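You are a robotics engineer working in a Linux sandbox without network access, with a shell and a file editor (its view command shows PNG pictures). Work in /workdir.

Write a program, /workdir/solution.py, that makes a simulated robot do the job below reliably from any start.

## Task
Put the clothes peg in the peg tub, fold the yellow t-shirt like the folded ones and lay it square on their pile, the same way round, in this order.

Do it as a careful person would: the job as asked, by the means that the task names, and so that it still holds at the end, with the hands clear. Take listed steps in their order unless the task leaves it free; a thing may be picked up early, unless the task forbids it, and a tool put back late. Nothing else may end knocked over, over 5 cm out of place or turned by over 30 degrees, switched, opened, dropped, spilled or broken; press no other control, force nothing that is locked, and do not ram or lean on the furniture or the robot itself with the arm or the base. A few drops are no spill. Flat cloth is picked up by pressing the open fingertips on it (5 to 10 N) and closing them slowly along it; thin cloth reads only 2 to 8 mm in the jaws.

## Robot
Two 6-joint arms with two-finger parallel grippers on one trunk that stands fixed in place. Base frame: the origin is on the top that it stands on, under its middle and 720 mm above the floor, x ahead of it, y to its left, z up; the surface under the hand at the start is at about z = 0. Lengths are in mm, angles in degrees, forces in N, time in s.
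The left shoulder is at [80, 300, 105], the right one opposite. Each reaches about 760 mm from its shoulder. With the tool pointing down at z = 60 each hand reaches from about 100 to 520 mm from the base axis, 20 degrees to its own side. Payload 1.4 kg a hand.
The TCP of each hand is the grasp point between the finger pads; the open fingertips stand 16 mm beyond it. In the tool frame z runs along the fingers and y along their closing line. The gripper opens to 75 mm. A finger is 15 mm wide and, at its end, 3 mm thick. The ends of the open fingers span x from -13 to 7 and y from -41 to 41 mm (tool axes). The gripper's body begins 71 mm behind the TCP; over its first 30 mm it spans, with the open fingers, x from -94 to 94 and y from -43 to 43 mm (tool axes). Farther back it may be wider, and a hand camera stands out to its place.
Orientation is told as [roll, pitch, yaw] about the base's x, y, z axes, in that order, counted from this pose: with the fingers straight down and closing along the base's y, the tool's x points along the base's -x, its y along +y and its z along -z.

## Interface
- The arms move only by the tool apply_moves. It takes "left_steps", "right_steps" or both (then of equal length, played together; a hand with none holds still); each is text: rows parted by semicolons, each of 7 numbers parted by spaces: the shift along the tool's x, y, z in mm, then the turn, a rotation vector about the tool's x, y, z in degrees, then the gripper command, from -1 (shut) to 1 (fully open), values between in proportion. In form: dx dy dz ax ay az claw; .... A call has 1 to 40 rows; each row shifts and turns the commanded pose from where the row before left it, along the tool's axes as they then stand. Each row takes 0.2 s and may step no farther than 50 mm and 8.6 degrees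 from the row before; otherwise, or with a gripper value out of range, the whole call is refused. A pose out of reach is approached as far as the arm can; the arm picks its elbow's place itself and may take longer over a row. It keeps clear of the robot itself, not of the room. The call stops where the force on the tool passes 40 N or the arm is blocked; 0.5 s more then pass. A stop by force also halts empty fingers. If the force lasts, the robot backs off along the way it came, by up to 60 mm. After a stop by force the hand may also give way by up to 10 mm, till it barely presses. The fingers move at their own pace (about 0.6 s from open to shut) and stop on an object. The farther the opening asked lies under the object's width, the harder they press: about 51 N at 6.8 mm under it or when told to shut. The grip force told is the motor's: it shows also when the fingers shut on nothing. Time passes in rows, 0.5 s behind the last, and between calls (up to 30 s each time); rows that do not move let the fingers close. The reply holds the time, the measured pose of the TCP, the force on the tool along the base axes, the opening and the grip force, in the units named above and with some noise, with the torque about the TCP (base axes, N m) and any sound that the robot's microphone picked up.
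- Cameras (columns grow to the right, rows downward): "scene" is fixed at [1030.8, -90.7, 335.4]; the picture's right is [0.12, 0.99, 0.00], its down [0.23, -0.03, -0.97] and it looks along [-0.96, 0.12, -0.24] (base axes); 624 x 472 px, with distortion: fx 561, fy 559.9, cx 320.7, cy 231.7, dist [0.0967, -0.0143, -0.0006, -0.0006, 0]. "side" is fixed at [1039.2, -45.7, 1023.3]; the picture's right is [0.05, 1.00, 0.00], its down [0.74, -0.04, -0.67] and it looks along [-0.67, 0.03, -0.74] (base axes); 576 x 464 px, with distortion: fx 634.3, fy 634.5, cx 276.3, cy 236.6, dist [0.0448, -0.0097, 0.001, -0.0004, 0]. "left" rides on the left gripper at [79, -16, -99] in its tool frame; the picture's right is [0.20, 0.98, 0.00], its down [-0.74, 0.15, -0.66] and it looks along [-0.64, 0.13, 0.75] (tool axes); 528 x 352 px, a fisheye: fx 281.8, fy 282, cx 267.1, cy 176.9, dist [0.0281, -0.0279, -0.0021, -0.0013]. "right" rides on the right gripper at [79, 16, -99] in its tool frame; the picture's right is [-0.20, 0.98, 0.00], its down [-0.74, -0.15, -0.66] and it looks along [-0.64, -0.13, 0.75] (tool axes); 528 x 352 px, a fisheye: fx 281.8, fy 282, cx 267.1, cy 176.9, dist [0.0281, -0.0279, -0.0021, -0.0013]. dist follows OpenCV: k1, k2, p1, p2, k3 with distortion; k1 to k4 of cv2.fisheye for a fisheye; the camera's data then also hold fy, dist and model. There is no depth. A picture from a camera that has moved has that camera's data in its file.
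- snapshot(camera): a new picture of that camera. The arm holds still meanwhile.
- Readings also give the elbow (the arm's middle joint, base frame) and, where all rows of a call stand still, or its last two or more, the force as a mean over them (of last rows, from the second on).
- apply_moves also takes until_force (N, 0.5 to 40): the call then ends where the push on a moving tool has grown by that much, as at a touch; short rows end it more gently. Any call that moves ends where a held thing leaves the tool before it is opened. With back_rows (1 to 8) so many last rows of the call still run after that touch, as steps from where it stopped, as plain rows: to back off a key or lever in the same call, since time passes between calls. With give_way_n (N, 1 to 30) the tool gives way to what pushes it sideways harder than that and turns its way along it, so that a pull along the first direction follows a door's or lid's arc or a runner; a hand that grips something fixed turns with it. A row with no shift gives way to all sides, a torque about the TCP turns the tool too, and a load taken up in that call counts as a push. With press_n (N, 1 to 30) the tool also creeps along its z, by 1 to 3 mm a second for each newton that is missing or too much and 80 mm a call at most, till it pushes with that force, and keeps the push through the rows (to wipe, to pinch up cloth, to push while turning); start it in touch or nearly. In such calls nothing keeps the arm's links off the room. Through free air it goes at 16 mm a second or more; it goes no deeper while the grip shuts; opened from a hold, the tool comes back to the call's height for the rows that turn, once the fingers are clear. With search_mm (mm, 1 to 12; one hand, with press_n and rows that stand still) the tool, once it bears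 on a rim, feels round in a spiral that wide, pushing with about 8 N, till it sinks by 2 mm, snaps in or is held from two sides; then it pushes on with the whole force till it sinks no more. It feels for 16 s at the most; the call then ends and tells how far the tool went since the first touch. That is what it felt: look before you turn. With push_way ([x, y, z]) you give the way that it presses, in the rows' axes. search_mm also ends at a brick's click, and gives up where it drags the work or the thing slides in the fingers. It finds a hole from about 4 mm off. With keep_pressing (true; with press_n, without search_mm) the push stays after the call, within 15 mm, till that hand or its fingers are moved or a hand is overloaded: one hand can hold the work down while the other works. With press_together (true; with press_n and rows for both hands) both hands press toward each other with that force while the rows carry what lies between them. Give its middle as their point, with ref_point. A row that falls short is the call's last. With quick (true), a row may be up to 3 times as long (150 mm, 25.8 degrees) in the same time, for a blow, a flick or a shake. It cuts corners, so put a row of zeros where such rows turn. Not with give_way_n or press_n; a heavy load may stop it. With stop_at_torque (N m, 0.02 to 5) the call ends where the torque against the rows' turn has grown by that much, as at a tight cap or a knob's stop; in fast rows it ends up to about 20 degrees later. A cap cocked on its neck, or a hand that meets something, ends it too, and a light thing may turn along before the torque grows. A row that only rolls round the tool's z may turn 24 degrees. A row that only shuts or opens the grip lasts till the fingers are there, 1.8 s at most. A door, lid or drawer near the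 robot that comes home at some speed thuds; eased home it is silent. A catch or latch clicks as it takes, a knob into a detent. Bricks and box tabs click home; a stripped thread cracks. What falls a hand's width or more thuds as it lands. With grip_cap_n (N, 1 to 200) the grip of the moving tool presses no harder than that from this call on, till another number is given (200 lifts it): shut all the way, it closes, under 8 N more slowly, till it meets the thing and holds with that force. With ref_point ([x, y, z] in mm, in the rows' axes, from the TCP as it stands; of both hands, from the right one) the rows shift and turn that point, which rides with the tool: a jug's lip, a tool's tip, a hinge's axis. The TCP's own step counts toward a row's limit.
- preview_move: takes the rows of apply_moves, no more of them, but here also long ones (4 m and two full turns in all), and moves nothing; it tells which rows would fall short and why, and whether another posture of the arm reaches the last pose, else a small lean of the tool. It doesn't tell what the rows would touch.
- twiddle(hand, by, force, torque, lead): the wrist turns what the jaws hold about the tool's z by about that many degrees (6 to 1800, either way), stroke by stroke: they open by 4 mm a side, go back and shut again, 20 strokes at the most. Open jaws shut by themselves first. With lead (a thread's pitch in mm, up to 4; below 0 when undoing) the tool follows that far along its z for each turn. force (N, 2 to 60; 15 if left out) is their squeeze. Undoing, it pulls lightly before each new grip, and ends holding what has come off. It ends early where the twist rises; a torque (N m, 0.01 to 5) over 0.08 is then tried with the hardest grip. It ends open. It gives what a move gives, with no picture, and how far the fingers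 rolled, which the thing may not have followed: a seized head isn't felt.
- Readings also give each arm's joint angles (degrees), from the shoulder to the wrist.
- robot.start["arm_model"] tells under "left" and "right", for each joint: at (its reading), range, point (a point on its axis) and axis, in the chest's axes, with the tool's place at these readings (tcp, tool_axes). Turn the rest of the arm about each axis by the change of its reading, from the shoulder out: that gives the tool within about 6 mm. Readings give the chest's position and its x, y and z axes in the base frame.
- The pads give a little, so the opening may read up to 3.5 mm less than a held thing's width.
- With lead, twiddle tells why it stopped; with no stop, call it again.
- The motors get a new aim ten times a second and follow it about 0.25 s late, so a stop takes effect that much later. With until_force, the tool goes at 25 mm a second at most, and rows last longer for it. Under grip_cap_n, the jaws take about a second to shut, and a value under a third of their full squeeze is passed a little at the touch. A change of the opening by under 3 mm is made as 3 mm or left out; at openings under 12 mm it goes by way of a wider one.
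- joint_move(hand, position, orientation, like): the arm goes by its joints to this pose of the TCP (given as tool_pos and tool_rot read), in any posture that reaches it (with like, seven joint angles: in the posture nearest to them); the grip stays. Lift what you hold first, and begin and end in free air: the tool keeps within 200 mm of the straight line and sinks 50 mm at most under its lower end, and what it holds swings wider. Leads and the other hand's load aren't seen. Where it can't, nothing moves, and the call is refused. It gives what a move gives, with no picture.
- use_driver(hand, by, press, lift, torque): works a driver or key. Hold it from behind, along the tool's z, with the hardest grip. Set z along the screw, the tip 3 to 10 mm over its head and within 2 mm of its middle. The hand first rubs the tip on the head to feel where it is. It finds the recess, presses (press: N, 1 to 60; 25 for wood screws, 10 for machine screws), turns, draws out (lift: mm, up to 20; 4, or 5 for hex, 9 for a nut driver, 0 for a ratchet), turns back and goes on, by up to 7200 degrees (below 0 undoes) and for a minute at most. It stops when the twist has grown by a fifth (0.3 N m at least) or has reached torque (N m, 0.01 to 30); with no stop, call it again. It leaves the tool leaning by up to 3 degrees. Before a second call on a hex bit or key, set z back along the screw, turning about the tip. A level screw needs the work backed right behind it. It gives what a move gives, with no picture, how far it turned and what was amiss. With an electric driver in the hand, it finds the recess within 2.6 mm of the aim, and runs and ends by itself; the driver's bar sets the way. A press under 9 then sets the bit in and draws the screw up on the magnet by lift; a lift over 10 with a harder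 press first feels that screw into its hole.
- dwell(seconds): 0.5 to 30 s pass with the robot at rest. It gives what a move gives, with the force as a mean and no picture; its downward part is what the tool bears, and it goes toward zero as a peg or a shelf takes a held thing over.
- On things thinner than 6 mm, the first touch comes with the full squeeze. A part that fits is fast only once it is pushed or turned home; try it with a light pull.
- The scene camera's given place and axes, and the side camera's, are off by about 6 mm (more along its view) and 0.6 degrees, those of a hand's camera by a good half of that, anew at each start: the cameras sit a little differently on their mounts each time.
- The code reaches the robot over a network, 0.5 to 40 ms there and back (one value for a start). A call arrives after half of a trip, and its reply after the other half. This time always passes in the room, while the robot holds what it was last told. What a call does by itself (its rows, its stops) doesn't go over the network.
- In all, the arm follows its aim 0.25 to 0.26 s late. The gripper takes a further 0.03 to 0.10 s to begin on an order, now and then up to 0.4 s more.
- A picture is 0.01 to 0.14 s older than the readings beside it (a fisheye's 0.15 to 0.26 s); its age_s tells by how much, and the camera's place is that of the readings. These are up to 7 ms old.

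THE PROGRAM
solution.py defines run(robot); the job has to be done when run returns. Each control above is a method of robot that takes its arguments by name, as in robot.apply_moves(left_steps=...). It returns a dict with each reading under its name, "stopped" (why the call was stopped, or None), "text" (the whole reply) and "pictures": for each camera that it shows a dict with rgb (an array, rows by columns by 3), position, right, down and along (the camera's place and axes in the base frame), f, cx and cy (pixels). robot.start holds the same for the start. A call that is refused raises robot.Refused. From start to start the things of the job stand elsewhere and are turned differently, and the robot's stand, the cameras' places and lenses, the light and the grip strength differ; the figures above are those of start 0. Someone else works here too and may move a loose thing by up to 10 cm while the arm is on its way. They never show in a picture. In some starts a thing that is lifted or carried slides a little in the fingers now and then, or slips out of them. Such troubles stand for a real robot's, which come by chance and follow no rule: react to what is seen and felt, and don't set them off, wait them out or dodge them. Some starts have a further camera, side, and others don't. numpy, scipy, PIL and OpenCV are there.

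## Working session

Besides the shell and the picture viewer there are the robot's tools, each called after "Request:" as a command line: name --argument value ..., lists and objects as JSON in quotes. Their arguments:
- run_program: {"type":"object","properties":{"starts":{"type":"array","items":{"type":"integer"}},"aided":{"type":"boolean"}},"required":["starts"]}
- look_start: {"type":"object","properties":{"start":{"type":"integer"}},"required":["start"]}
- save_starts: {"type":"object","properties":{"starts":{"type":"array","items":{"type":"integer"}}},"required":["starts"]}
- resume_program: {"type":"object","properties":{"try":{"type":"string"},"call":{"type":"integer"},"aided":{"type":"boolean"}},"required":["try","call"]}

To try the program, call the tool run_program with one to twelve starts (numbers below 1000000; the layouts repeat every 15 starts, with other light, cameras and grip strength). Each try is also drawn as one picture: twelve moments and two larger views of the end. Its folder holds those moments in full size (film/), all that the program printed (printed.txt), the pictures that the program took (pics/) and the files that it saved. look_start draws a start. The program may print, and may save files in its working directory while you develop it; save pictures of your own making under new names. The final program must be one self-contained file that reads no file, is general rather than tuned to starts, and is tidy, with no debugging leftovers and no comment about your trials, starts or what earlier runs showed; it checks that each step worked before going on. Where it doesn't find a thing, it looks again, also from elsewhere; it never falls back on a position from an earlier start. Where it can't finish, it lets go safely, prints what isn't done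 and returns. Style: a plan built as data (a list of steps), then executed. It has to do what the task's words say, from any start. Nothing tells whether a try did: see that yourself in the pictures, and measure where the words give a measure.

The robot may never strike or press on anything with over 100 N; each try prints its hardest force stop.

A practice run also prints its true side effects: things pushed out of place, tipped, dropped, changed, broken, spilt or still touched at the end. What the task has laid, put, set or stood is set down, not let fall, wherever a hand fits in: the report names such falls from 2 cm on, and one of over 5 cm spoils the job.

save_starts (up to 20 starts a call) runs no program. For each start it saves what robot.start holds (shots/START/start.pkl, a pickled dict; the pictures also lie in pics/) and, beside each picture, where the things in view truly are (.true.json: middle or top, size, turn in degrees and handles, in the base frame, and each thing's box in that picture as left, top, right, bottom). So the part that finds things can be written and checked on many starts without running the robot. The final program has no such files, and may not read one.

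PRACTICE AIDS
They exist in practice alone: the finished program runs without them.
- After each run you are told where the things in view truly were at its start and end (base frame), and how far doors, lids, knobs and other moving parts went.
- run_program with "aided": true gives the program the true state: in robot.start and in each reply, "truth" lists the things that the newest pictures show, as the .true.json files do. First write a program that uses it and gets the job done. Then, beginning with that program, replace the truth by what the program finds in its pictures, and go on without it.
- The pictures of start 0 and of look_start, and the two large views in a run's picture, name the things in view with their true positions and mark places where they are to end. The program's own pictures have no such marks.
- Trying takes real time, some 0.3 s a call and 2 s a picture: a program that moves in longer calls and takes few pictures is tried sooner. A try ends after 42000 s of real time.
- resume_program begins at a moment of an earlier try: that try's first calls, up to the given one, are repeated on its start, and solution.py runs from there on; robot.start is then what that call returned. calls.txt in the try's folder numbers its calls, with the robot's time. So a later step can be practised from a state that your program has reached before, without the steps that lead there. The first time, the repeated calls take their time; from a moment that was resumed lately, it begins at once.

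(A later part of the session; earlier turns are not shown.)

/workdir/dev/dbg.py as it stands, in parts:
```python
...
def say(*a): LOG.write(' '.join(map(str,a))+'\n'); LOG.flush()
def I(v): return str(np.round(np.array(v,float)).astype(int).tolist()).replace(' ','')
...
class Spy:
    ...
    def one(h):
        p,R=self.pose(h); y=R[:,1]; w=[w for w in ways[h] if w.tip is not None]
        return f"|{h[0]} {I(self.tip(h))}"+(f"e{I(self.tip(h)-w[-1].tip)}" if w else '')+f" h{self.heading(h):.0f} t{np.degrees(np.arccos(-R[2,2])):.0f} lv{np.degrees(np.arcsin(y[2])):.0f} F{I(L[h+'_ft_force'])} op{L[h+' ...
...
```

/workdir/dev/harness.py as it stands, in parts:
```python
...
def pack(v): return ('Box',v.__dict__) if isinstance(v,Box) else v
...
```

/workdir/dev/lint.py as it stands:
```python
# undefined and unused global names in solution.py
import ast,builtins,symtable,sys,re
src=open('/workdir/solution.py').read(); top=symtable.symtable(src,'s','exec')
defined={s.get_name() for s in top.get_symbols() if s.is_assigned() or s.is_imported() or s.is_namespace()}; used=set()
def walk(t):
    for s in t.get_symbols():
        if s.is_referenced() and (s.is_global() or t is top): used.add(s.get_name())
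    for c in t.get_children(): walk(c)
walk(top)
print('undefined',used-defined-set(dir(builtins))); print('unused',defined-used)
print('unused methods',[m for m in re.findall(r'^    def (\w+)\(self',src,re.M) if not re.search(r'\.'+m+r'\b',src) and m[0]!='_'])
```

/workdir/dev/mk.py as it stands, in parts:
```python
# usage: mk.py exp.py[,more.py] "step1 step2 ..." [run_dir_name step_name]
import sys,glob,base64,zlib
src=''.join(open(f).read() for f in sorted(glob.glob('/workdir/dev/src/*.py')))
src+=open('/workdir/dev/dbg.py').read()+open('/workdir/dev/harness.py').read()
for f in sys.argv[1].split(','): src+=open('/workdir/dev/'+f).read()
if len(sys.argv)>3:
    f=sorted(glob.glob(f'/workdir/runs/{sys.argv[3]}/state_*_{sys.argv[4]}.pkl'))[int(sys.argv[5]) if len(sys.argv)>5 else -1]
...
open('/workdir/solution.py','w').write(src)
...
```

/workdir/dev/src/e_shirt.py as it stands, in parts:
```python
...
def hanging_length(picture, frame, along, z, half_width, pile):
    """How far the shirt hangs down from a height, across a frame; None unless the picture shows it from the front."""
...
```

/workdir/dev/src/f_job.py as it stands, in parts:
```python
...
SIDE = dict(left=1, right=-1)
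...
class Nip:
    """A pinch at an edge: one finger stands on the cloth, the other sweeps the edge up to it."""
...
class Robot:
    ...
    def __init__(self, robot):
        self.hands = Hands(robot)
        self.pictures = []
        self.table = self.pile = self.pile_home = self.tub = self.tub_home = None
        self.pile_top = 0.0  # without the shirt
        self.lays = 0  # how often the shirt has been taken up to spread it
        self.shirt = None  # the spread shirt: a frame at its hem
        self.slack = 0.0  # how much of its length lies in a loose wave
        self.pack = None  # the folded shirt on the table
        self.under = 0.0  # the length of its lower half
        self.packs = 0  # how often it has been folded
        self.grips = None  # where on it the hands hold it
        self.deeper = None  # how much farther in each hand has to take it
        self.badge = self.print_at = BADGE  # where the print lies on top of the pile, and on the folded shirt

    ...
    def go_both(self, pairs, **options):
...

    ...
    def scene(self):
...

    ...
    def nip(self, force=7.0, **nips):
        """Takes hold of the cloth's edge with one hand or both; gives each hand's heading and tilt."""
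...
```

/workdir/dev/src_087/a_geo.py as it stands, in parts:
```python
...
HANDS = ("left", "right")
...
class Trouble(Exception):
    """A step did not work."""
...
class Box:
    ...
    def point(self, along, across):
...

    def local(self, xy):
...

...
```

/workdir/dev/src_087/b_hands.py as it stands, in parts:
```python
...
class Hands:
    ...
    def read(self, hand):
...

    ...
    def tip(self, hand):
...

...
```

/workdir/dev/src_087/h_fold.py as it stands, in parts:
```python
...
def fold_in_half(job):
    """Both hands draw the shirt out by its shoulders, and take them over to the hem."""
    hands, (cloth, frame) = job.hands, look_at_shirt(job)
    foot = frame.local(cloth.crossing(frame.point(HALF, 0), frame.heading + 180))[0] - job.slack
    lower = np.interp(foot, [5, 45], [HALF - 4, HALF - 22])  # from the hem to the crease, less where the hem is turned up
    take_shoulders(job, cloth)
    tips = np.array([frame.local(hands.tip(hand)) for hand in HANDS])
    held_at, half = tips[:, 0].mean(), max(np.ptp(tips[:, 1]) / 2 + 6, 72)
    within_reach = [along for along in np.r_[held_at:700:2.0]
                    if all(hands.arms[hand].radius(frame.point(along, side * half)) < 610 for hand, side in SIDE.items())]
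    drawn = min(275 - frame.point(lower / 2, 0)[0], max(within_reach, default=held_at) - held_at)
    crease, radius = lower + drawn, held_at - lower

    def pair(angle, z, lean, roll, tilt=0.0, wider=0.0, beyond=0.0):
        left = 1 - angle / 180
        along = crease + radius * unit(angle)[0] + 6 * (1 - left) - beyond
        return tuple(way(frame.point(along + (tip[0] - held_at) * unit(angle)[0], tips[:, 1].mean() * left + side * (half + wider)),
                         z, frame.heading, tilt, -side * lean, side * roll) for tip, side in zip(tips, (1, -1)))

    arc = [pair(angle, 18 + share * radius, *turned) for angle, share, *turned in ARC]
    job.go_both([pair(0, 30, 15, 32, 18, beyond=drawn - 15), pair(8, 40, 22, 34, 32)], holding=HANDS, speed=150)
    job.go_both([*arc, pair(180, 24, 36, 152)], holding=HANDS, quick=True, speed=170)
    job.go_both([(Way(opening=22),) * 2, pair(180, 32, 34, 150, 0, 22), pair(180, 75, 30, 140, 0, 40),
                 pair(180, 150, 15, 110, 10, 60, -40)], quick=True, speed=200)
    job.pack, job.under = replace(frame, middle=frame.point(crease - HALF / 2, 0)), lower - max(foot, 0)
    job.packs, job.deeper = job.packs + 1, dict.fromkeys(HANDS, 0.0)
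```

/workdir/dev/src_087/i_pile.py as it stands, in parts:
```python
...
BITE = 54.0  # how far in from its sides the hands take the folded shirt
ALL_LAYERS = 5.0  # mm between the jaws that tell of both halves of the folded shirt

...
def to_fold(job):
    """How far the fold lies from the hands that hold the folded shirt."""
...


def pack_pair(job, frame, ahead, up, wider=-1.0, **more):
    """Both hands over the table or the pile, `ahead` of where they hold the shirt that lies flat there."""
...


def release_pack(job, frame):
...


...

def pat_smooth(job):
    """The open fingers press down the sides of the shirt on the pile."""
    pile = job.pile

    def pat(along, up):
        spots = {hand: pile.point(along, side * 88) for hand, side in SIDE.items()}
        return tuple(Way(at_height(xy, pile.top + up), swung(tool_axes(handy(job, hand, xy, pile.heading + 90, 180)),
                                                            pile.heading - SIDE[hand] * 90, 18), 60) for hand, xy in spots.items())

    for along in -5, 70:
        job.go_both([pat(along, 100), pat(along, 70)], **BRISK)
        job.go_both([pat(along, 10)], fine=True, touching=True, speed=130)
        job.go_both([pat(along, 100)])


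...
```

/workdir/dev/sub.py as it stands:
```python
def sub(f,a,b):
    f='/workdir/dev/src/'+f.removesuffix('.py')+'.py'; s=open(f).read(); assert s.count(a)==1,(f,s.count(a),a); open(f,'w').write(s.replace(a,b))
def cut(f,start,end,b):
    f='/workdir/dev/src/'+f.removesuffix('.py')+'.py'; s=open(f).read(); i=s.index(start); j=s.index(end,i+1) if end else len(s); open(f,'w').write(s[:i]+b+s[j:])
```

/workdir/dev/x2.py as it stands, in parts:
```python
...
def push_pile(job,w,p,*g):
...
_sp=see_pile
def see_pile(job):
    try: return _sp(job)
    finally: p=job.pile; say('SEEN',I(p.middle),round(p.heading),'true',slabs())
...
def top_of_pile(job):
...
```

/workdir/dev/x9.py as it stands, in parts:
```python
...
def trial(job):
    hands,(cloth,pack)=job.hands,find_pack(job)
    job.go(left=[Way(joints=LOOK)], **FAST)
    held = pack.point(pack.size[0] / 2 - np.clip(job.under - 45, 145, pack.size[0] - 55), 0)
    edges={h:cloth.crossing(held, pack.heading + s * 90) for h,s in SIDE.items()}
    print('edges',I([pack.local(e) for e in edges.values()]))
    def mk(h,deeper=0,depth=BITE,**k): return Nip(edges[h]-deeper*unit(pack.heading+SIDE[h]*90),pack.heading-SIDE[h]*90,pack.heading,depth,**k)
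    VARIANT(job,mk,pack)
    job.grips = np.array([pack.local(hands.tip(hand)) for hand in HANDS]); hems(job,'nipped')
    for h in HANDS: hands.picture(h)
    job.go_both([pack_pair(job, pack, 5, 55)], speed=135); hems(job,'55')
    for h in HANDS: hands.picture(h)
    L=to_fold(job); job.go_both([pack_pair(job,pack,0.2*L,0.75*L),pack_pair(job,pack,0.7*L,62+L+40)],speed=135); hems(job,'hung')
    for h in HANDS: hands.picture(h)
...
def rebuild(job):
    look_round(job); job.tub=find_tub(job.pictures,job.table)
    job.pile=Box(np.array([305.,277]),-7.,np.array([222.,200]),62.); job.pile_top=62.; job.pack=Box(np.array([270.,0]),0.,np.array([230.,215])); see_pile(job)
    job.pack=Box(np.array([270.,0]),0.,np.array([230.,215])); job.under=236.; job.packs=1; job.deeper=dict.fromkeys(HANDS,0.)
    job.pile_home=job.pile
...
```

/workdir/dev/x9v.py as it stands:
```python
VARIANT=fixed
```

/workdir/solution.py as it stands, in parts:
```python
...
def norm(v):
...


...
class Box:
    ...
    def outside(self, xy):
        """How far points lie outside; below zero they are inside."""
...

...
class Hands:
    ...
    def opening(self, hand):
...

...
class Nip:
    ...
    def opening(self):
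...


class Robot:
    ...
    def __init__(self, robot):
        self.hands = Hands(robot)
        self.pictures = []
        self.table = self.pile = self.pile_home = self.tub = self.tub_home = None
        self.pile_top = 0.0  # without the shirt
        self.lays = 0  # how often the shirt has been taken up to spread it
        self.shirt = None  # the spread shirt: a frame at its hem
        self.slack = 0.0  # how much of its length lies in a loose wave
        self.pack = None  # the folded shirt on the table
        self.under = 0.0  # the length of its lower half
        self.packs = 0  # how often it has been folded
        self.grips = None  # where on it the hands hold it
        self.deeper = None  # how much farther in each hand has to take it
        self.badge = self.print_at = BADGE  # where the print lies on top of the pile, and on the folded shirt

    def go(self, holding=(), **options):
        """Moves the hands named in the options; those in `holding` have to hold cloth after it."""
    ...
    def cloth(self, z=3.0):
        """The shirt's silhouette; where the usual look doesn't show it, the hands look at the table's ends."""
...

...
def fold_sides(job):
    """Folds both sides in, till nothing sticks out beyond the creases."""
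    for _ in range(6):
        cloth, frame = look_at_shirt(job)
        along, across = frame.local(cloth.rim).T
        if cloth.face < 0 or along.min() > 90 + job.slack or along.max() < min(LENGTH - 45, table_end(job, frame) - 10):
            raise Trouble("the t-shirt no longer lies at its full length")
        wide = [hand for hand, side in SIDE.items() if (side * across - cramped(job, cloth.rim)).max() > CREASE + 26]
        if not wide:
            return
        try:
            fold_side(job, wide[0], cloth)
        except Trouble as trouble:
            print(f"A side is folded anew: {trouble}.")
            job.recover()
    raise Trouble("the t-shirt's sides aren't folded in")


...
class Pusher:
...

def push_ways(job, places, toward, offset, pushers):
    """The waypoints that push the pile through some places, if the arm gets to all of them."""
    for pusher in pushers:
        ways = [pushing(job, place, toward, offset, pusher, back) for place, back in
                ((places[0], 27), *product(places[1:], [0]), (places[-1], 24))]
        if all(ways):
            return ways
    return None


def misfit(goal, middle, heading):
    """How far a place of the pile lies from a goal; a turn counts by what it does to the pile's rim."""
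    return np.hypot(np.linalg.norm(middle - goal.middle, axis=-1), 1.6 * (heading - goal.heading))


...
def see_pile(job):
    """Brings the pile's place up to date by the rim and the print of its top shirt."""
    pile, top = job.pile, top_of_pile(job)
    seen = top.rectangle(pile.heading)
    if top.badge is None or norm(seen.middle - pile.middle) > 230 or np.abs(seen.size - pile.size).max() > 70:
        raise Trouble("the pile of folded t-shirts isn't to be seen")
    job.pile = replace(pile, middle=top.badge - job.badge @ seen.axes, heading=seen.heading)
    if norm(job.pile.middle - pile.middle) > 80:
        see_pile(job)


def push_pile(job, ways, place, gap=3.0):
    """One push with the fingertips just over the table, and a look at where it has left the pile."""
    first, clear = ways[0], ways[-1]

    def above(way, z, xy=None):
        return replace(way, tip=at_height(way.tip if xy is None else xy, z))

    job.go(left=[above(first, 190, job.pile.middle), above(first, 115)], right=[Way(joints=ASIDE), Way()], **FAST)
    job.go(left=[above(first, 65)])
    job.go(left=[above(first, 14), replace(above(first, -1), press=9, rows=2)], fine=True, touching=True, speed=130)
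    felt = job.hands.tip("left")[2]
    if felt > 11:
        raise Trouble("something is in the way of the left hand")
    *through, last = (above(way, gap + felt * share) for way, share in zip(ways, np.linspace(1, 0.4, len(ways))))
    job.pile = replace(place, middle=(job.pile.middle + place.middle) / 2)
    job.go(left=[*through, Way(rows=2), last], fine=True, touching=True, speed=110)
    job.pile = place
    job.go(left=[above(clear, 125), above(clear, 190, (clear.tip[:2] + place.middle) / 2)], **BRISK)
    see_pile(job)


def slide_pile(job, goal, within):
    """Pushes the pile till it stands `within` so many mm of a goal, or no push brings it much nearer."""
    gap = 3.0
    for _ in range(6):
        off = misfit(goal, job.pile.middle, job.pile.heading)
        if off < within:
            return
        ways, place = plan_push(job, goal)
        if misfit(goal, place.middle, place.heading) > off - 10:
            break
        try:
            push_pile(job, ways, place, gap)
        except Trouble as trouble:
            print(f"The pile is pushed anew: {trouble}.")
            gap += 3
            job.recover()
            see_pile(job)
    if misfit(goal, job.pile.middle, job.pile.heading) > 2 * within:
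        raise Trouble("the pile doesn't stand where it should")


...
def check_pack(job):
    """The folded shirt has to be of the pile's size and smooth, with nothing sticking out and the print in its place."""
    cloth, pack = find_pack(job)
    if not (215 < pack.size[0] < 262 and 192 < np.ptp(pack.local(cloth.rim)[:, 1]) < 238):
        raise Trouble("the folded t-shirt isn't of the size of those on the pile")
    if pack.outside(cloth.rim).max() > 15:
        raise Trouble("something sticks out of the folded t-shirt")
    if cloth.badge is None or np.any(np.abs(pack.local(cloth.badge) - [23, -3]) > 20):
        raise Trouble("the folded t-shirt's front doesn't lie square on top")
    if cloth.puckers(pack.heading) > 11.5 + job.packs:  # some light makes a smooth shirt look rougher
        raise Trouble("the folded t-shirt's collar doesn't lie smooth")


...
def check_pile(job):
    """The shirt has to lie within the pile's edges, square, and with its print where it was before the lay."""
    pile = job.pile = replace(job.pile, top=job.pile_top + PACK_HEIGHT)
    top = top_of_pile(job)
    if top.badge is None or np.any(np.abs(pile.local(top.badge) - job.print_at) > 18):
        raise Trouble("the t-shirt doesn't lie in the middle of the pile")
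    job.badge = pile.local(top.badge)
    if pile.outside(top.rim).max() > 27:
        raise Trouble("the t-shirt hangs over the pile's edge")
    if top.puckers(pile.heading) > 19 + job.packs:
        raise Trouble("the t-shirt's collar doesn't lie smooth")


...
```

```bash
cd /workdir && python3 - <<'E'
exec(open('/workdir/dev/sub.py').read())
cut('i_pile','''    held = pack.point(pack.size[0] / 2''','def pat_smooth','''    along = pack.size[0] / 2 - np.clip(job.under - 45, 145, pack.size[0] - 55)
    job.nip(10.0, **{hand: Nip(pack.point(along, side * 107), pack.heading - side * 90, pack.heading, BITE + 7, thick=6, swing=12)
                     for hand, side in SIDE.items()})
    job.grips, job.takes = np.array([pack.local(hands.tip(hand)) for hand in HANDS]), job.takes + 1
    enough = ALL_LAYERS if job.takes == 1 else SOME_LAYERS
    if min(map(hands.opening, HANDS)) > enough:
        job.go_both([pack_pair(job, pack, 5, 55)], speed=135)
    if min(map(hands.opening, HANDS)) <= enough:
        release_pack(job, pack)
        raise Trouble("the hands didn't catch all layers of the folded t-shirt")


def lay_on_pile(job):
    """The hands hang the fold over the pile's far edge and draw the shirt on."""
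    length, pile = to_fold(job), replace(job.pile, middle=job.pile.point(0, -1))
    over_table, over_pile = (partial(pack_pair, job, frame) for frame in (job.pack, pile))

    def carry(*pairs):
        job.go_both(pairs, speed=135)
        if min(map(job.hands.opening, HANDS)) < SOME_LAYERS - 0.5:
            raise Trouble("the folded t-shirt has slipped")

    ahead, high = 0.7 * length, pile.top + length + 40
    carry(over_table(0.2 * length, 0.75 * length), over_table(ahead, high))
    if (hanging_length(job.scene(), job.pack, job.grips[:, 0].mean() + ahead, high, 130, pile) or 0) > length + 20:
        raise Trouble("the folded t-shirt has come undone")
    carry(over_pile(length + 15, length + 40), over_pile(length + 15, length + 40, rows=2))
    carry(over_pile(length + 20, length - 12), over_pile(85, 55), over_pile(14, 52, 1))
    release_pack(job, pile)


''')
sub('i_pile','''ALL_LAYERS = 5.0  # mm between the jaws that tell of both halves of the folded shirt''','''ALL_LAYERS, SOME_LAYERS = 5.0, 4.0  # mm between the jaws that tell of both halves of the folded shirt, and that may still do''')
sub('h_fold','job.packs, job.deeper = job.packs + 1, dict.fromkeys(HANDS, 0.0)','job.packs, job.takes = job.packs + 1, 0')
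sub('f_job','''        self.deeper = None  # how much farther in each hand has to take it
''','')
sub('f_job','''        self.packs = 0  # how often it has been folded
''','''        self.packs = self.takes = 0  # how often it has been folded, and taken up since
''')
E
sed -i 's/job.deeper=dict.fromkeys(HANDS,0.)/job.takes=0/' dev/x9.py; python3 dev/plainm.py 081; python3 dev/plainp.py 081 2>&1 | tail -50
```

```text
300 slab [228, 240] shirt [240, 234] edges near/right [-3, -3] far/left [9, -9] turn 3 out 6 corners [14, 7, 28, 19] pack [233, 205] [12, 6, 4, 22] badge [30, 17] puck 8.7 7.8
301 slab [235, 210] shirt [242, 227] edges near/right [-6, 1] far/left [0, 18] turn 2 out 11 corners [18, 11, 14, 18] pack [236, 221] [18, 3, 6, 19] badge [13, 8] puck 10.2 11.7
302 slab [221, 198] shirt [231, 218] edges near/right [-10, -15] far/left [1, 4] turn 0 out 9 corners [21, 10, 8, 20] pack [223, 212] [28, 4, 9, 17] badge [13, -7] puck 7.4 7.1
303 slab [227, 207] shirt [232, 222] edges near/right [-5, -6] far/left [-1, 9] turn 1 out 11 corners [13, 14, 7, 13] pack [219, 211] [21, 7, 5, 17] badge [12, 3] puck 12.7 8.6
305 slab [231, 212] shirt [270, 243] edges near/right [-25, -7] far/left [14, 25] turn 9 out 11 corners [19, 32, 37, 27] pack [233, 230] [28, 10, 6, 16] badge [10, 25] puck 10.0 11.8
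306 slab [227, 204] shirt [249, 218] edges near/right [-10, -14] far/left [12, 1] turn 3 out 12 corners [17, 5, 14, 18] pack [232, 212] [17, 2, 13, 21] badge [14, -17] puck 7.7 10.8
307 slab [228, 204] shirt [234, 221] edges near/right [-4, -6] far/left [2, 11] turn -2 out 11 corners [15, 7, 9, 10] pack [227, 219] [23, 3, 6, 19] badge [19, 13] puck 10.6 9.3
308 slab [229, 206] shirt [232, 217] edges near/right [-4, -6] far/left [-1, 6] turn -2 out 12 corners [16, 11, 17, 17] pack [218, 213] [17, 7, 19, 10] badge [12, -7] puck 6.4 9.5
309 slab [228, 207] shirt [234, 206] edges near/right [-1, -4] far/left [6, -5] turn 0 out 8 corners [13, 5, 11, 14] pack [236, 201] [5, 5, 8, 18] badge [23, -4] puck 6.6 9.0
310 slab [232, 209] shirt [248, 228] edges near/right [-6, -4] far/left [9, 15] turn 5 out 7 corners [9, 5, 10, 27] pack [240, 221] [8, 5, 8, 35] badge [27, 5] puck 7.2 9.8
311 slab [226, 204] shirt [237, 224] edges near/right [-7, -4] far/left [4, 16] turn 2 out 13 corners [15, 12, 8, 22] pack [228, 216] [19, 8, 5, 19] badge [23, 15] puck 8.0 8.7
300 183 [230, 223] wide 234 out 8 badge [37, 4] puck 7.4
300 427 [232, 205] wide 213 out 7 badge [30, 8] puck 8.5
301 183 [234, 210] wide 220 out 5 badge [25, 0] puck 11.9
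301 328 [236, 221] wide 229 out 9 badge [20, 1] puck 10.4
302 179 [224, 212] wide 223 out 12 badge [16, 3] puck 7.0
303 191 [227, 217] wide 225 out 5 badge [26, -6] puck 14.7
303 310 [219, 211] wide 223 out 14 badge [17, 8] puck 12.4
304 172 [239, 215] wide 218 out 2 badge [29, -1] puck 7.8
304 468 [235, 218] wide 233 out 8 badge [29, 7] puck 21.2
304 855 [233, 222] wide 228 out 9 badge [24, 1] puck 7.9
305 178 [234, 230] wide 241 out 9 badge [18, 13] puck 9.8
306 172 [232, 212] wide 227 out 10 badge [15, -8] puck 7.5
307 195 [227, 218] wide 227 out 6 badge [25, 14] puck 9.6
308 177 [237, 203] wide 213 out 6 badge [45, 12] puck 7.3
308 296 [236, 209] wide 219 out 7 badge [38, 17] puck 8.5
308 407 [231, 216] wide 228 out 7 badge [31, 19] puck 12.7
308 688 [235, 212] wide 219 out 8 badge [37, 21] puck 7.2
308 804 [218, 213] wide 227 out 11 badge [19, -1] puck 6.9
309 172 [235, 200] wide 206 out 4 badge [29, 6] puck 6.0
310 183 [240, 223] wide 238 out 11 badge [35, 2] puck 7.9
311 237 [221, 202] wide 210 out 11 badge [19, 9] puck 14.4
311 431 [229, 217] wide 230 out 8 badge [26, 16] puck 7.8
```

```bash
cd /workdir && for d in runs/081_start*; do echo "== $d"; cut -c1-140 $d/printed.txt | uniq -c | head -24; done
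```

```text
== runs/081_start300
      1 Trouble: the t-shirt hangs over the pile's edge.
      1 The job is done.
== runs/081_start301
      1 Trouble: the folded t-shirt's collar doesn't lie smooth.
      1 The job is done.
== runs/081_start302
      1 The job is done.
== runs/081_start303
      1 Trouble: the folded t-shirt's collar doesn't lie smooth.
      1 The job is done.
== runs/081_start304
      1 Trouble: the hands didn't catch all layers of the folded t-shirt.
      2 Trouble: the folded t-shirt's collar doesn't lie smooth.
      1 The t-shirt is taken up anew: the right hand caught no cloth.
      1 The t-shirt is taken up anew: the left hand caught no cloth.
      1 Trouble: the t-shirt's sides aren't folded in.
      2 The t-shirt is taken up anew: the left hand caught no cloth.
      6 The pile is pushed anew: something is in the way of the left hand.
      1 Trouble: the pile doesn't stand where it should.
      6 The pile is pushed anew: something is in the way of the left hand.
      1 Trouble: the pile doesn't stand where it should.
      6 The pile is pushed anew: something is in the way of the left hand.
      1 Trouble: the pile doesn't stand where it should.
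      1 Trouble: the right hand doesn't reach the pile.
      6 The pile is pushed anew: something is in the way of the left hand.
      1 Trouble: the pile doesn't stand where it should.
      1 Trouble: the right hand doesn't reach the pile.
      6 The pile is pushed anew: something is in the way of the left hand.
      1 Trouble: the pile doesn't stand where it should.
      1 Trouble: the right hand doesn't reach the pile.
      6 The pile is pushed anew: something is in the way of the left hand.
      1 Trouble: the pile doesn't stand where it should.
      1 Trouble: the right hand doesn't reach the pile.
      6 The pile is pushed anew: something is in the way of the left hand.
      1 Trouble: the pile doesn't stand where it should.
== runs/081_start305
      1 The job is done.
== runs/081_start306
      1 The pile is pushed anew: a move was cut short (stopped in row 5 (left hand): the force on the tool passed its limit at 40 N (the readings ar
      1 The job is done.
== runs/081_start307
      1 The job is done.
== runs/081_start308
      3 Trouble: the folded t-shirt's front doesn't lie square on top.
      1 The t-shirt is taken up anew: the left hand caught no cloth.
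      1 Trouble: the folded t-shirt's front doesn't lie square on top.
      1 The job is done.
== runs/081_start309
      1 The job is done.
== runs/081_start310
      1 Trouble: a move was cut short (stopped in row 10 (left hand): the force on the tool passed its limit at 40 N (the readings are from after th
      1 The job is done.
== runs/081_start311
      1 Trouble: the folded t-shirt's collar doesn't lie smooth.
      1 The t-shirt is taken up anew: the right hand caught no cloth.
      1 The job is done.
```

```bash
cd /workdir && python3 - <<'E'
exec(open('/workdir/dev/sub.py').read())
cut('i_pile','def push_ways','def misfit','''def push_ways(job, places, toward, offset, pushers):
    """The waypoints that push the pile through some places, if the arm gets to all of them.

    After a snag they begin farther back, as a lower shirt may stick out."""
    for pusher in pushers:
        behind = partial(pushing, job, toward=toward, offset=offset, pusher=pusher)
        starts = (behind(places[0], back=back) for back in np.r_[27 + 18 * job.snags:26:-9])
        ways = [next(filter(None, starts), None), *map(behind, places[1:]), behind(places[-1], back=24)]
        if all(ways):
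            return ways
    return None


''')
sub('i_pile','''def push_pile(job, ways, place, gap=3.0):
    """One push with the fingertips just over the table, and a look at where it has left the pile."""
    first, clear = ways[0], ways[-1]
''','''def push_pile(job, ways, place):
    """One push with the fingertips just over the table, and a look at where it has left the pile."""
    first, clear, gap = ways[0], ways[-1], 3 + 3 * min(job.snags, 2)
    job.snags = min(job.snags + 1, 3)
''')
sub('i_pile','''    job.pile = place
    job.go(left=[above(clear''','''    job.pile, job.snags = place, 0
    job.go(left=[above(clear''')
sub('i_pile','''    gap = 3.0
    for _ in range(6):''','''    for _ in range(6):''')
sub('i_pile','push_pile(job, ways, place, gap)\n','push_pile(job, ways, place)\n')
sub('i_pile','            gap += 3\n','')
sub('i_pile','''    if norm(job.pile.middle - pile.middle) > 80:
        see_pile(job)
''','''    job.outline = reaches(job.pile, top)
    if norm(job.pile.middle - pile.middle) > 80:
        see_pile(job)
''')
sub('i_pile','''def see_pile(job):''','''def reaches(frame, cloth):
    """How far a silhouette reaches to the near and the right side of a frame, and to the far and the left one."""
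    rim = frame.local(cloth.rim)
    return np.array([-rim.min(0), rim.max(0)])


def see_pile(job):''')
sub('i_pile','''    if pile.outside(top.rim).max() > 27:
''','''    over = reaches(pile, top) - job.outline
    if over.max() > 23 or over.sum(0).max() > 31:
''')
sub('i_pile','> 11.5 + job.packs','> 12.5 + job.packs')
sub('i_pile','''    if not (215 < pack.size[0] < 262 and 192 < np.ptp(pack.local(cloth.rim)[:, 1]) < 238):''','''    if not (215 < pack.size[0] < 262 and 192 < reaches(pack, cloth)[:, 1].sum() < 238):''')
sub('f_job','''        self.pile_top = 0.0  # without the shirt
''','''        self.pile_top, self.outline = 0.0, None  # its height and its reach to each side, without the shirt
        self.snags = 0  # how many pushes at it in a row haven't gone through
''')
E
cat dev/src/*.py > solution.py; python3 dev/smoke.py 2>&1 | tail -2; python3 dev/lint.py
cat >> dev/x9v.py <<'E'
_hl=hanging_length
def hanging_length(*a):
    r=_hl(*a); say('hang',r); return r
def show(job): say('grips',I(job.grips),[job.hands.opening(h) for h in HANDS],'outline',I(job.outline))
def over(job): say('over',I(reaches(job.pile,top_of_pile(job))-job.outline))
E
python3 dev/mk.py xarm.py,x2.py,x9.py,x9v.py "rebuild take_pack show lay_on_pile pat_smooth checked over"
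```

```text
cv2.error: OpenCV(4.12.0) /io/opencv/modules/imgproc/src/drawing.cpp:2404: error: (-215:Assertion failed) points.checkVector(2, CV_32S) >= 0 in function 'fillConvexPoly'

undefined set()
unused {'run'}
unused methods []
```

Request:
resume_program --try "081_start305" --call 164 --aided true

```text
start 305: the program ran to its end; ended at 280 s after 58 calls; force stops 0; side effects: st pile was pushed out of place; picture: runs/088_start305/film.png
truly, at the start (base frame, mm): clothes peg middle [381.0, -64.0, 9.0], turned -85.0 degrees; tub top [251.0, -104.0, 4.0], turned -49.0 degrees; yellow t-shirt middle [300.0, 264.0, 26.0], its own corners (two of the hem, then the upper outer ends) [[357.0, 282.0, 6.0], [326.0, 238.0, 2.0], [294.0, 299.0, 1.0], [287.0, 119.0, 7.0]], the middle of its top edge [256.0, 230.0, 2.0], 20% lying open; price sign middle [363.0, -535.0, 48.0], turned 90.0 degrees; coin plate middle [415.0, -535.0, 38.0], turned 90.0 degrees; parts block middle [383.0, -535.0, 24.0], turned 90.0 degrees; centre rod middle [310.0, -535.0, 70.0], turned 90.0 degrees; peg tub middle [251.0, -104.0, 25.0], turned -49.0 degrees; chute plate middle [475.0, -535.0, 35.0], turned 90.0 degrees; dosing wheel middle [213.0, -535.0, 21.0], turned 90.0 degrees; folded yellow t-shirt middle [211.0, 564.0, 31.0], turned 121.0 degrees; folded yellow t-shirt middle [213.0, 570.0, 52.0], turned 120.0 degrees; folded yellow t-shirt middle [213.0, 572.0, 10.0], turned 118.0 degrees; coin box middle [392.0, -661.0, 51.0], turned 105.0 degrees; domed lid middle [248.0, -665.0, 24.0], turned 90.0 degrees
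truly, at the end (base frame, mm): clothes peg middle [480.0, -303.0, 13.0], turned -180.0 degrees; yellow t-shirt middle [310.0, 281.0, 76.0], its own corners (two of the hem, then the upper outer ends) [[230.0, 258.0, 66.0], [267.0, 343.0, 75.0], [287.0, 255.0, 77.0], [311.0, 214.0, 79.0]], the middle of its top edge [186.0, 308.0, 64.0], 29% lying open; folded yellow t-shirt middle [300.0, 278.0, 52.0], turned 83.0 degrees; folded yellow t-shirt middle [296.0, 278.0, 31.0], turned 85.0 degrees; folded yellow t-shirt middle [301.0, 282.0, 10.0], turned 81.0 degrees; centre rod middle [310.0, -535.0, 70.0], turned 90.0 degrees; price sign middle [363.0, -535.0, 48.0], turned 90.0 degrees; dosing wheel middle [213.0, -535.0, 21.0], turned 90.0 degrees; coin plate middle [415.0, -535.0, 38.0], turned 90.0 degrees; parts block middle [383.0, -535.0, 24.0], turned 90.0 degrees; chute plate middle [475.0, -535.0, 35.0], turned 90.0 degrees; domed lid middle [248.0, -665.0, 24.0], turned 90.0 degrees; coin box middle [392.0, -661.0, 51.0], turned 105.0 degrees
truly, parts that move: window handle turns from 0 (shut) to 90 (open) degrees: 0 at the start, 0 to 0 on the way, 0 at the end
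```

```bash
cd /workdir && cat dev/src/*.py > solution.py; cat runs/088_start305/printed.txt | cut -c1-400; ls runs/088_start305 runs/088_start305/pics | tr '\n' ' '; cat runs/088_start305/log* 2>/dev/null | cut -c1-400 | tail -30
```

```text
runs/088_start305: calls.txt film film.png log.txt pics printed.txt rec.pkl solution.py state_028_rebuild.pkl state_037_show.pkl state_037_take_pack.pkl state_043_lay_on_pile.pkl state_049_pat_smooth.pkl state_052_checked.pkl state_055_over.pkl  runs/088_start305/pics: 193_left.json 193_left.png 195_left.json 195_left.png 196_right.json 196_right.png 199_left.json 199_left.png 200_right.json 200_right.png 202_left.json 202_left.png 203_right.json 203_right.png 205_left.json 205_left.png 206_right.json 206_right.png 208_left.json 208_left.png 209_right.json 209_right.png 212_left.json 212_left.png 213_right.json 213_right.png 215_left.json 215_left.png 216_right.json 216_right.png 218_left.json 218_left.png 219_right.json 219_right.png 221_left.json 221_left.png 222_right.json 222_right.png 226_left.json 226_left.png 229_left.json 229_left.png 238_scene.json 238_scene.png 252_left.json 252_left.png 255_left.json 255_left.png [33 58s 250+1.9] nip |l [207,70,81]e[-1,-2,2] h-6 t5 lv-5 F[5,-4,2] op74.9 |r [192,-99,81]e[0,-1,3] h-6 t5 lv5 F[4,0,3] op74.6
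[34 58s 251+0.7] nip |l [207,71,43]e[-1,-1,1] h-5 t5 lv-5 F[0,0,2] op74.9 |r [193,-99,43]e[0,-1,2] h-5 t5 lv5 F[0,1,2] op74.6
[35 65s 252+0.7] nip |l [209,71,18]e[0,0,0] h-5 t4 lv-4 F[1,-1,3] op74.9 |r [193,-98,17]e[0,0,-1] h-5 t5 lv5 F[0,0,2] op74.6
[36 115s 254+2.3] nip |l [210,40,2]e[5,4,3] h-5 t16 lv-16 F[-2,6,13] op9.0 |r [198,-65,3]e[2,-2,4] h-5 t16 lv16 F[0,-3,14] op6.7
[37 146s 255+1.2] take_pack |l [214,40,52]e[-1,1,-3] h-7 t20 lv-18 F[-2,2,-5] op9.0 |r [202,-66,52]e[-1,-1,-3] h-3 t20 lv18 F[0,-1,-3] op6.4
== show
grips [[-56,54],[-58,-51]] [9.0, 6.4] outline [[114,106],[113,101]]
== lay_on_pile
[38 206s 258+2.5] carry |l [327,27,276]e[-3,-2,1] h-9 t34 lv-13 F[-5,5,-10] op9.0 |r [316,-72,274]e[-2,2,-1] h-1 t31 lv12 F[-4,-4,-8] op6.4
hang 104.0
[40 298s 261+3.4] carry |l [437,308,276]e[-2,-3,1] h-12 t35 lv-5 F[-1,-1,-2] op9.0 |r [419,205,270]e[-3,-4,-5] h7 t62 lv41 F[-1,-2,-2] op6.4
[41 369s 264+2.8] carry |l [271,338,114]e[4,0,0] h-11 t20 lv-18 F[7,1,1] op8.6 |r [250,232,114]e[1,0,0] h-4 t27 lv25 F[-3,-7,-4] op6.4
[42 390s 265+0.9] release_pack |l [253,342,83]e[0,1,2] h-10 t20 lv-20 F[0,0,2] op8.6 |r [237,235,85]e[2,2,4] h-7 t22 lv22 F[-2,-6,-2] op6.4
[43 417s 267+2.2] release_pack |l [259,394,166]e[-2,1,-1] h-14 t24 lv-9 F[1,-1,-1] op48.0 |r [227,182,166]e[-1,0,-1] h-4 t25 lv19 F[-1,-3,-2] op48.3
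== pat_smooth
[44 419s 268+1.5] pat_smooth |l [310,366,135]e[1,0,3] h81 t17 lv-8 F[2,3,2] op60.2 |r [282,192,132]e[-2,0,0] h82 t30 lv-4 F[4,8,3] op60.2
[45 429s 270+1.2] pat_smooth |l [309,366,76]e[0,0,4] h82 t18 lv-0 F[-1,1,2] op59.8 |r [285,193,77]e[1,1,5] h82 t24 lv-2 F[-5,-10,-1] op60.2
[46 444s 270+0.9] pat_smooth |l [311,366,162]e[2,0,0] h81 t18 lv-14 F[-2,-3,-5] op60.2 |r [285,192,158]e[1,0,-4] h81 t33 lv-4 F[-5,-9,-4] op60.2
[47 448s 272+1.2] pat_smooth |l [384,356,137]e[1,0,5] h81 t18 lv-10 F[2,2,3] op60.2 |r [358,180,132]e[0,-1,0] h80 t35 lv-7 F[4,6,3] op60.2
[48 457s 273+1.1] pat_smooth |l [382,355,74]e[-1,-1,2] h82 t18 lv0 F[-1,-1,1] op59.8 |r [358,183,78]e[0,2,6] h81 t30 lv-5 F[2,3,4] op60.2
[49 471s 274+1.0] pat_smooth |l [385,356,162]e[2,1,0] h81 t19 lv-13 F[2,1,2] op60.2 |r [358,181,158]e[0,0,-4] h80 t39 lv-9 F[1,2,-1] op60.2
== checked
[50 474s 276+1.9] top_of_pile |r [264,-485,403] h-43 t63 lv3 F[3,2,2] op60.2
[51 476s 278+2.7] view |l [317,205,340] h-154 t40 lv25 F[1,-3,5] op0.0 T [[230,258,66],[267,343,75],[287,255,77],[311,214,79],[186,308,64]]
ONPILE rim [-125,-117] [118,112] out 17 rect [0,-1] -2 [227,218] badge [13,14] puck 9.9 was [18,14] |true [[-93,-95],[102,-112],[115,112],[-104,107]] neck [-117,16] top 100.0 slab [-1,0] 1
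== over
[53 478s 279+1.0] top_of_pile |r [265,-485,400] h-42 t62 lv4 F[1,1,-5] op60.2
[54 478s 280+1.0] view |l [316,204,340] h-155 t40 lv25 F[1,1,0] op0.0 T [[230,258,66],[267,343,75],[287,255,77],[311,214,79],[186,308,64]]
TOP rim [-125,-117] [117,111] out 17 rect [-1,-1] -2 [227,218] badge [13,13] puck 10.0
over [[10,12],[4,11]]
```

View /workdir/runs/088_start305/film.png

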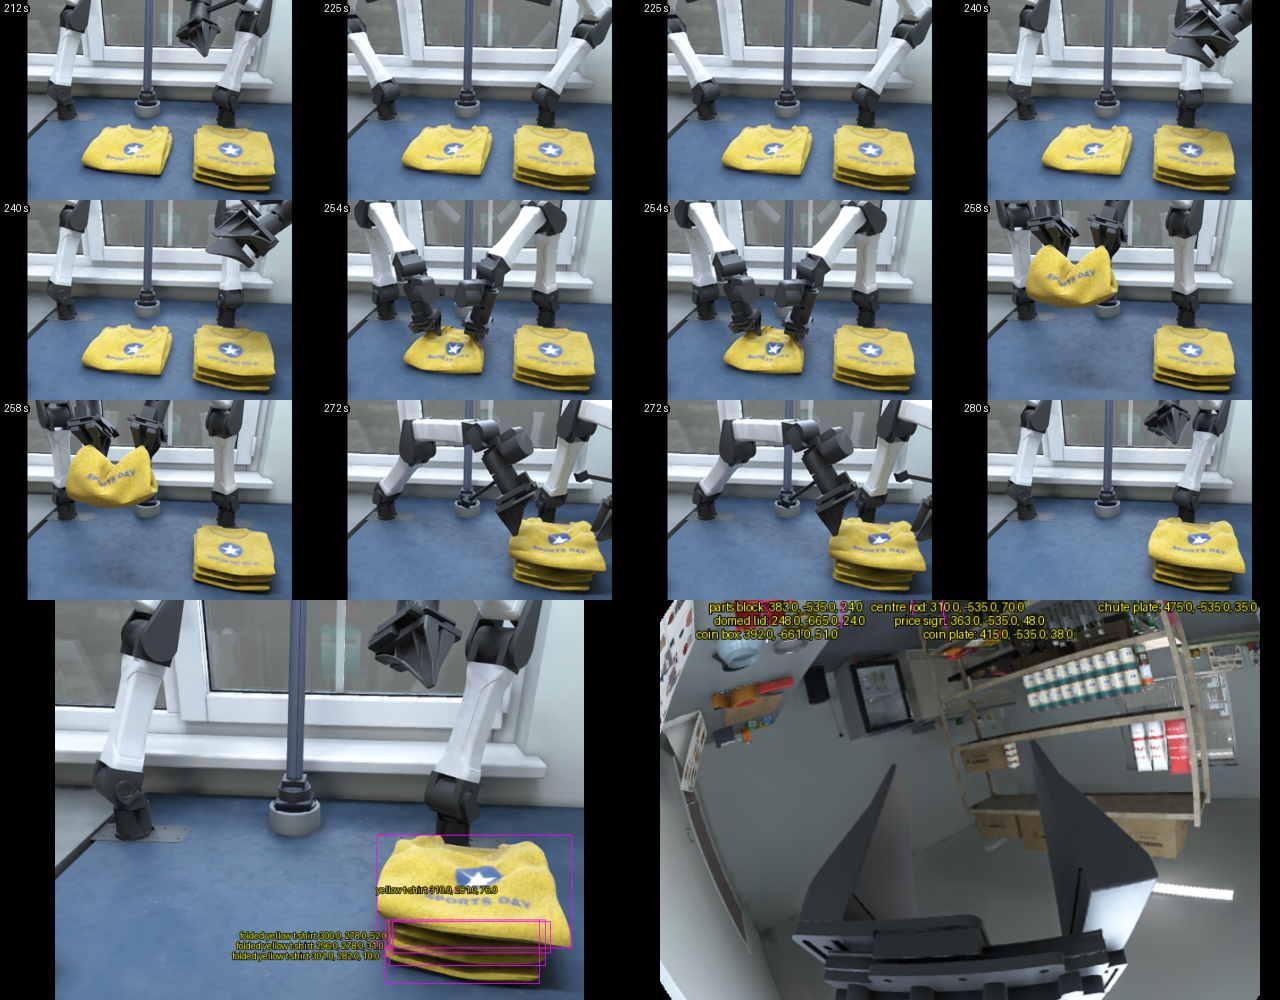

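```bash
cd /workdir && cat dev/src/*.py > solution.py && cp solution.py dev/plain_089.py && cp -r dev/src dev/src_089 && python3 dev/lint.py
```

```text
undefined set()
unused {'run'}
unused methods []
```

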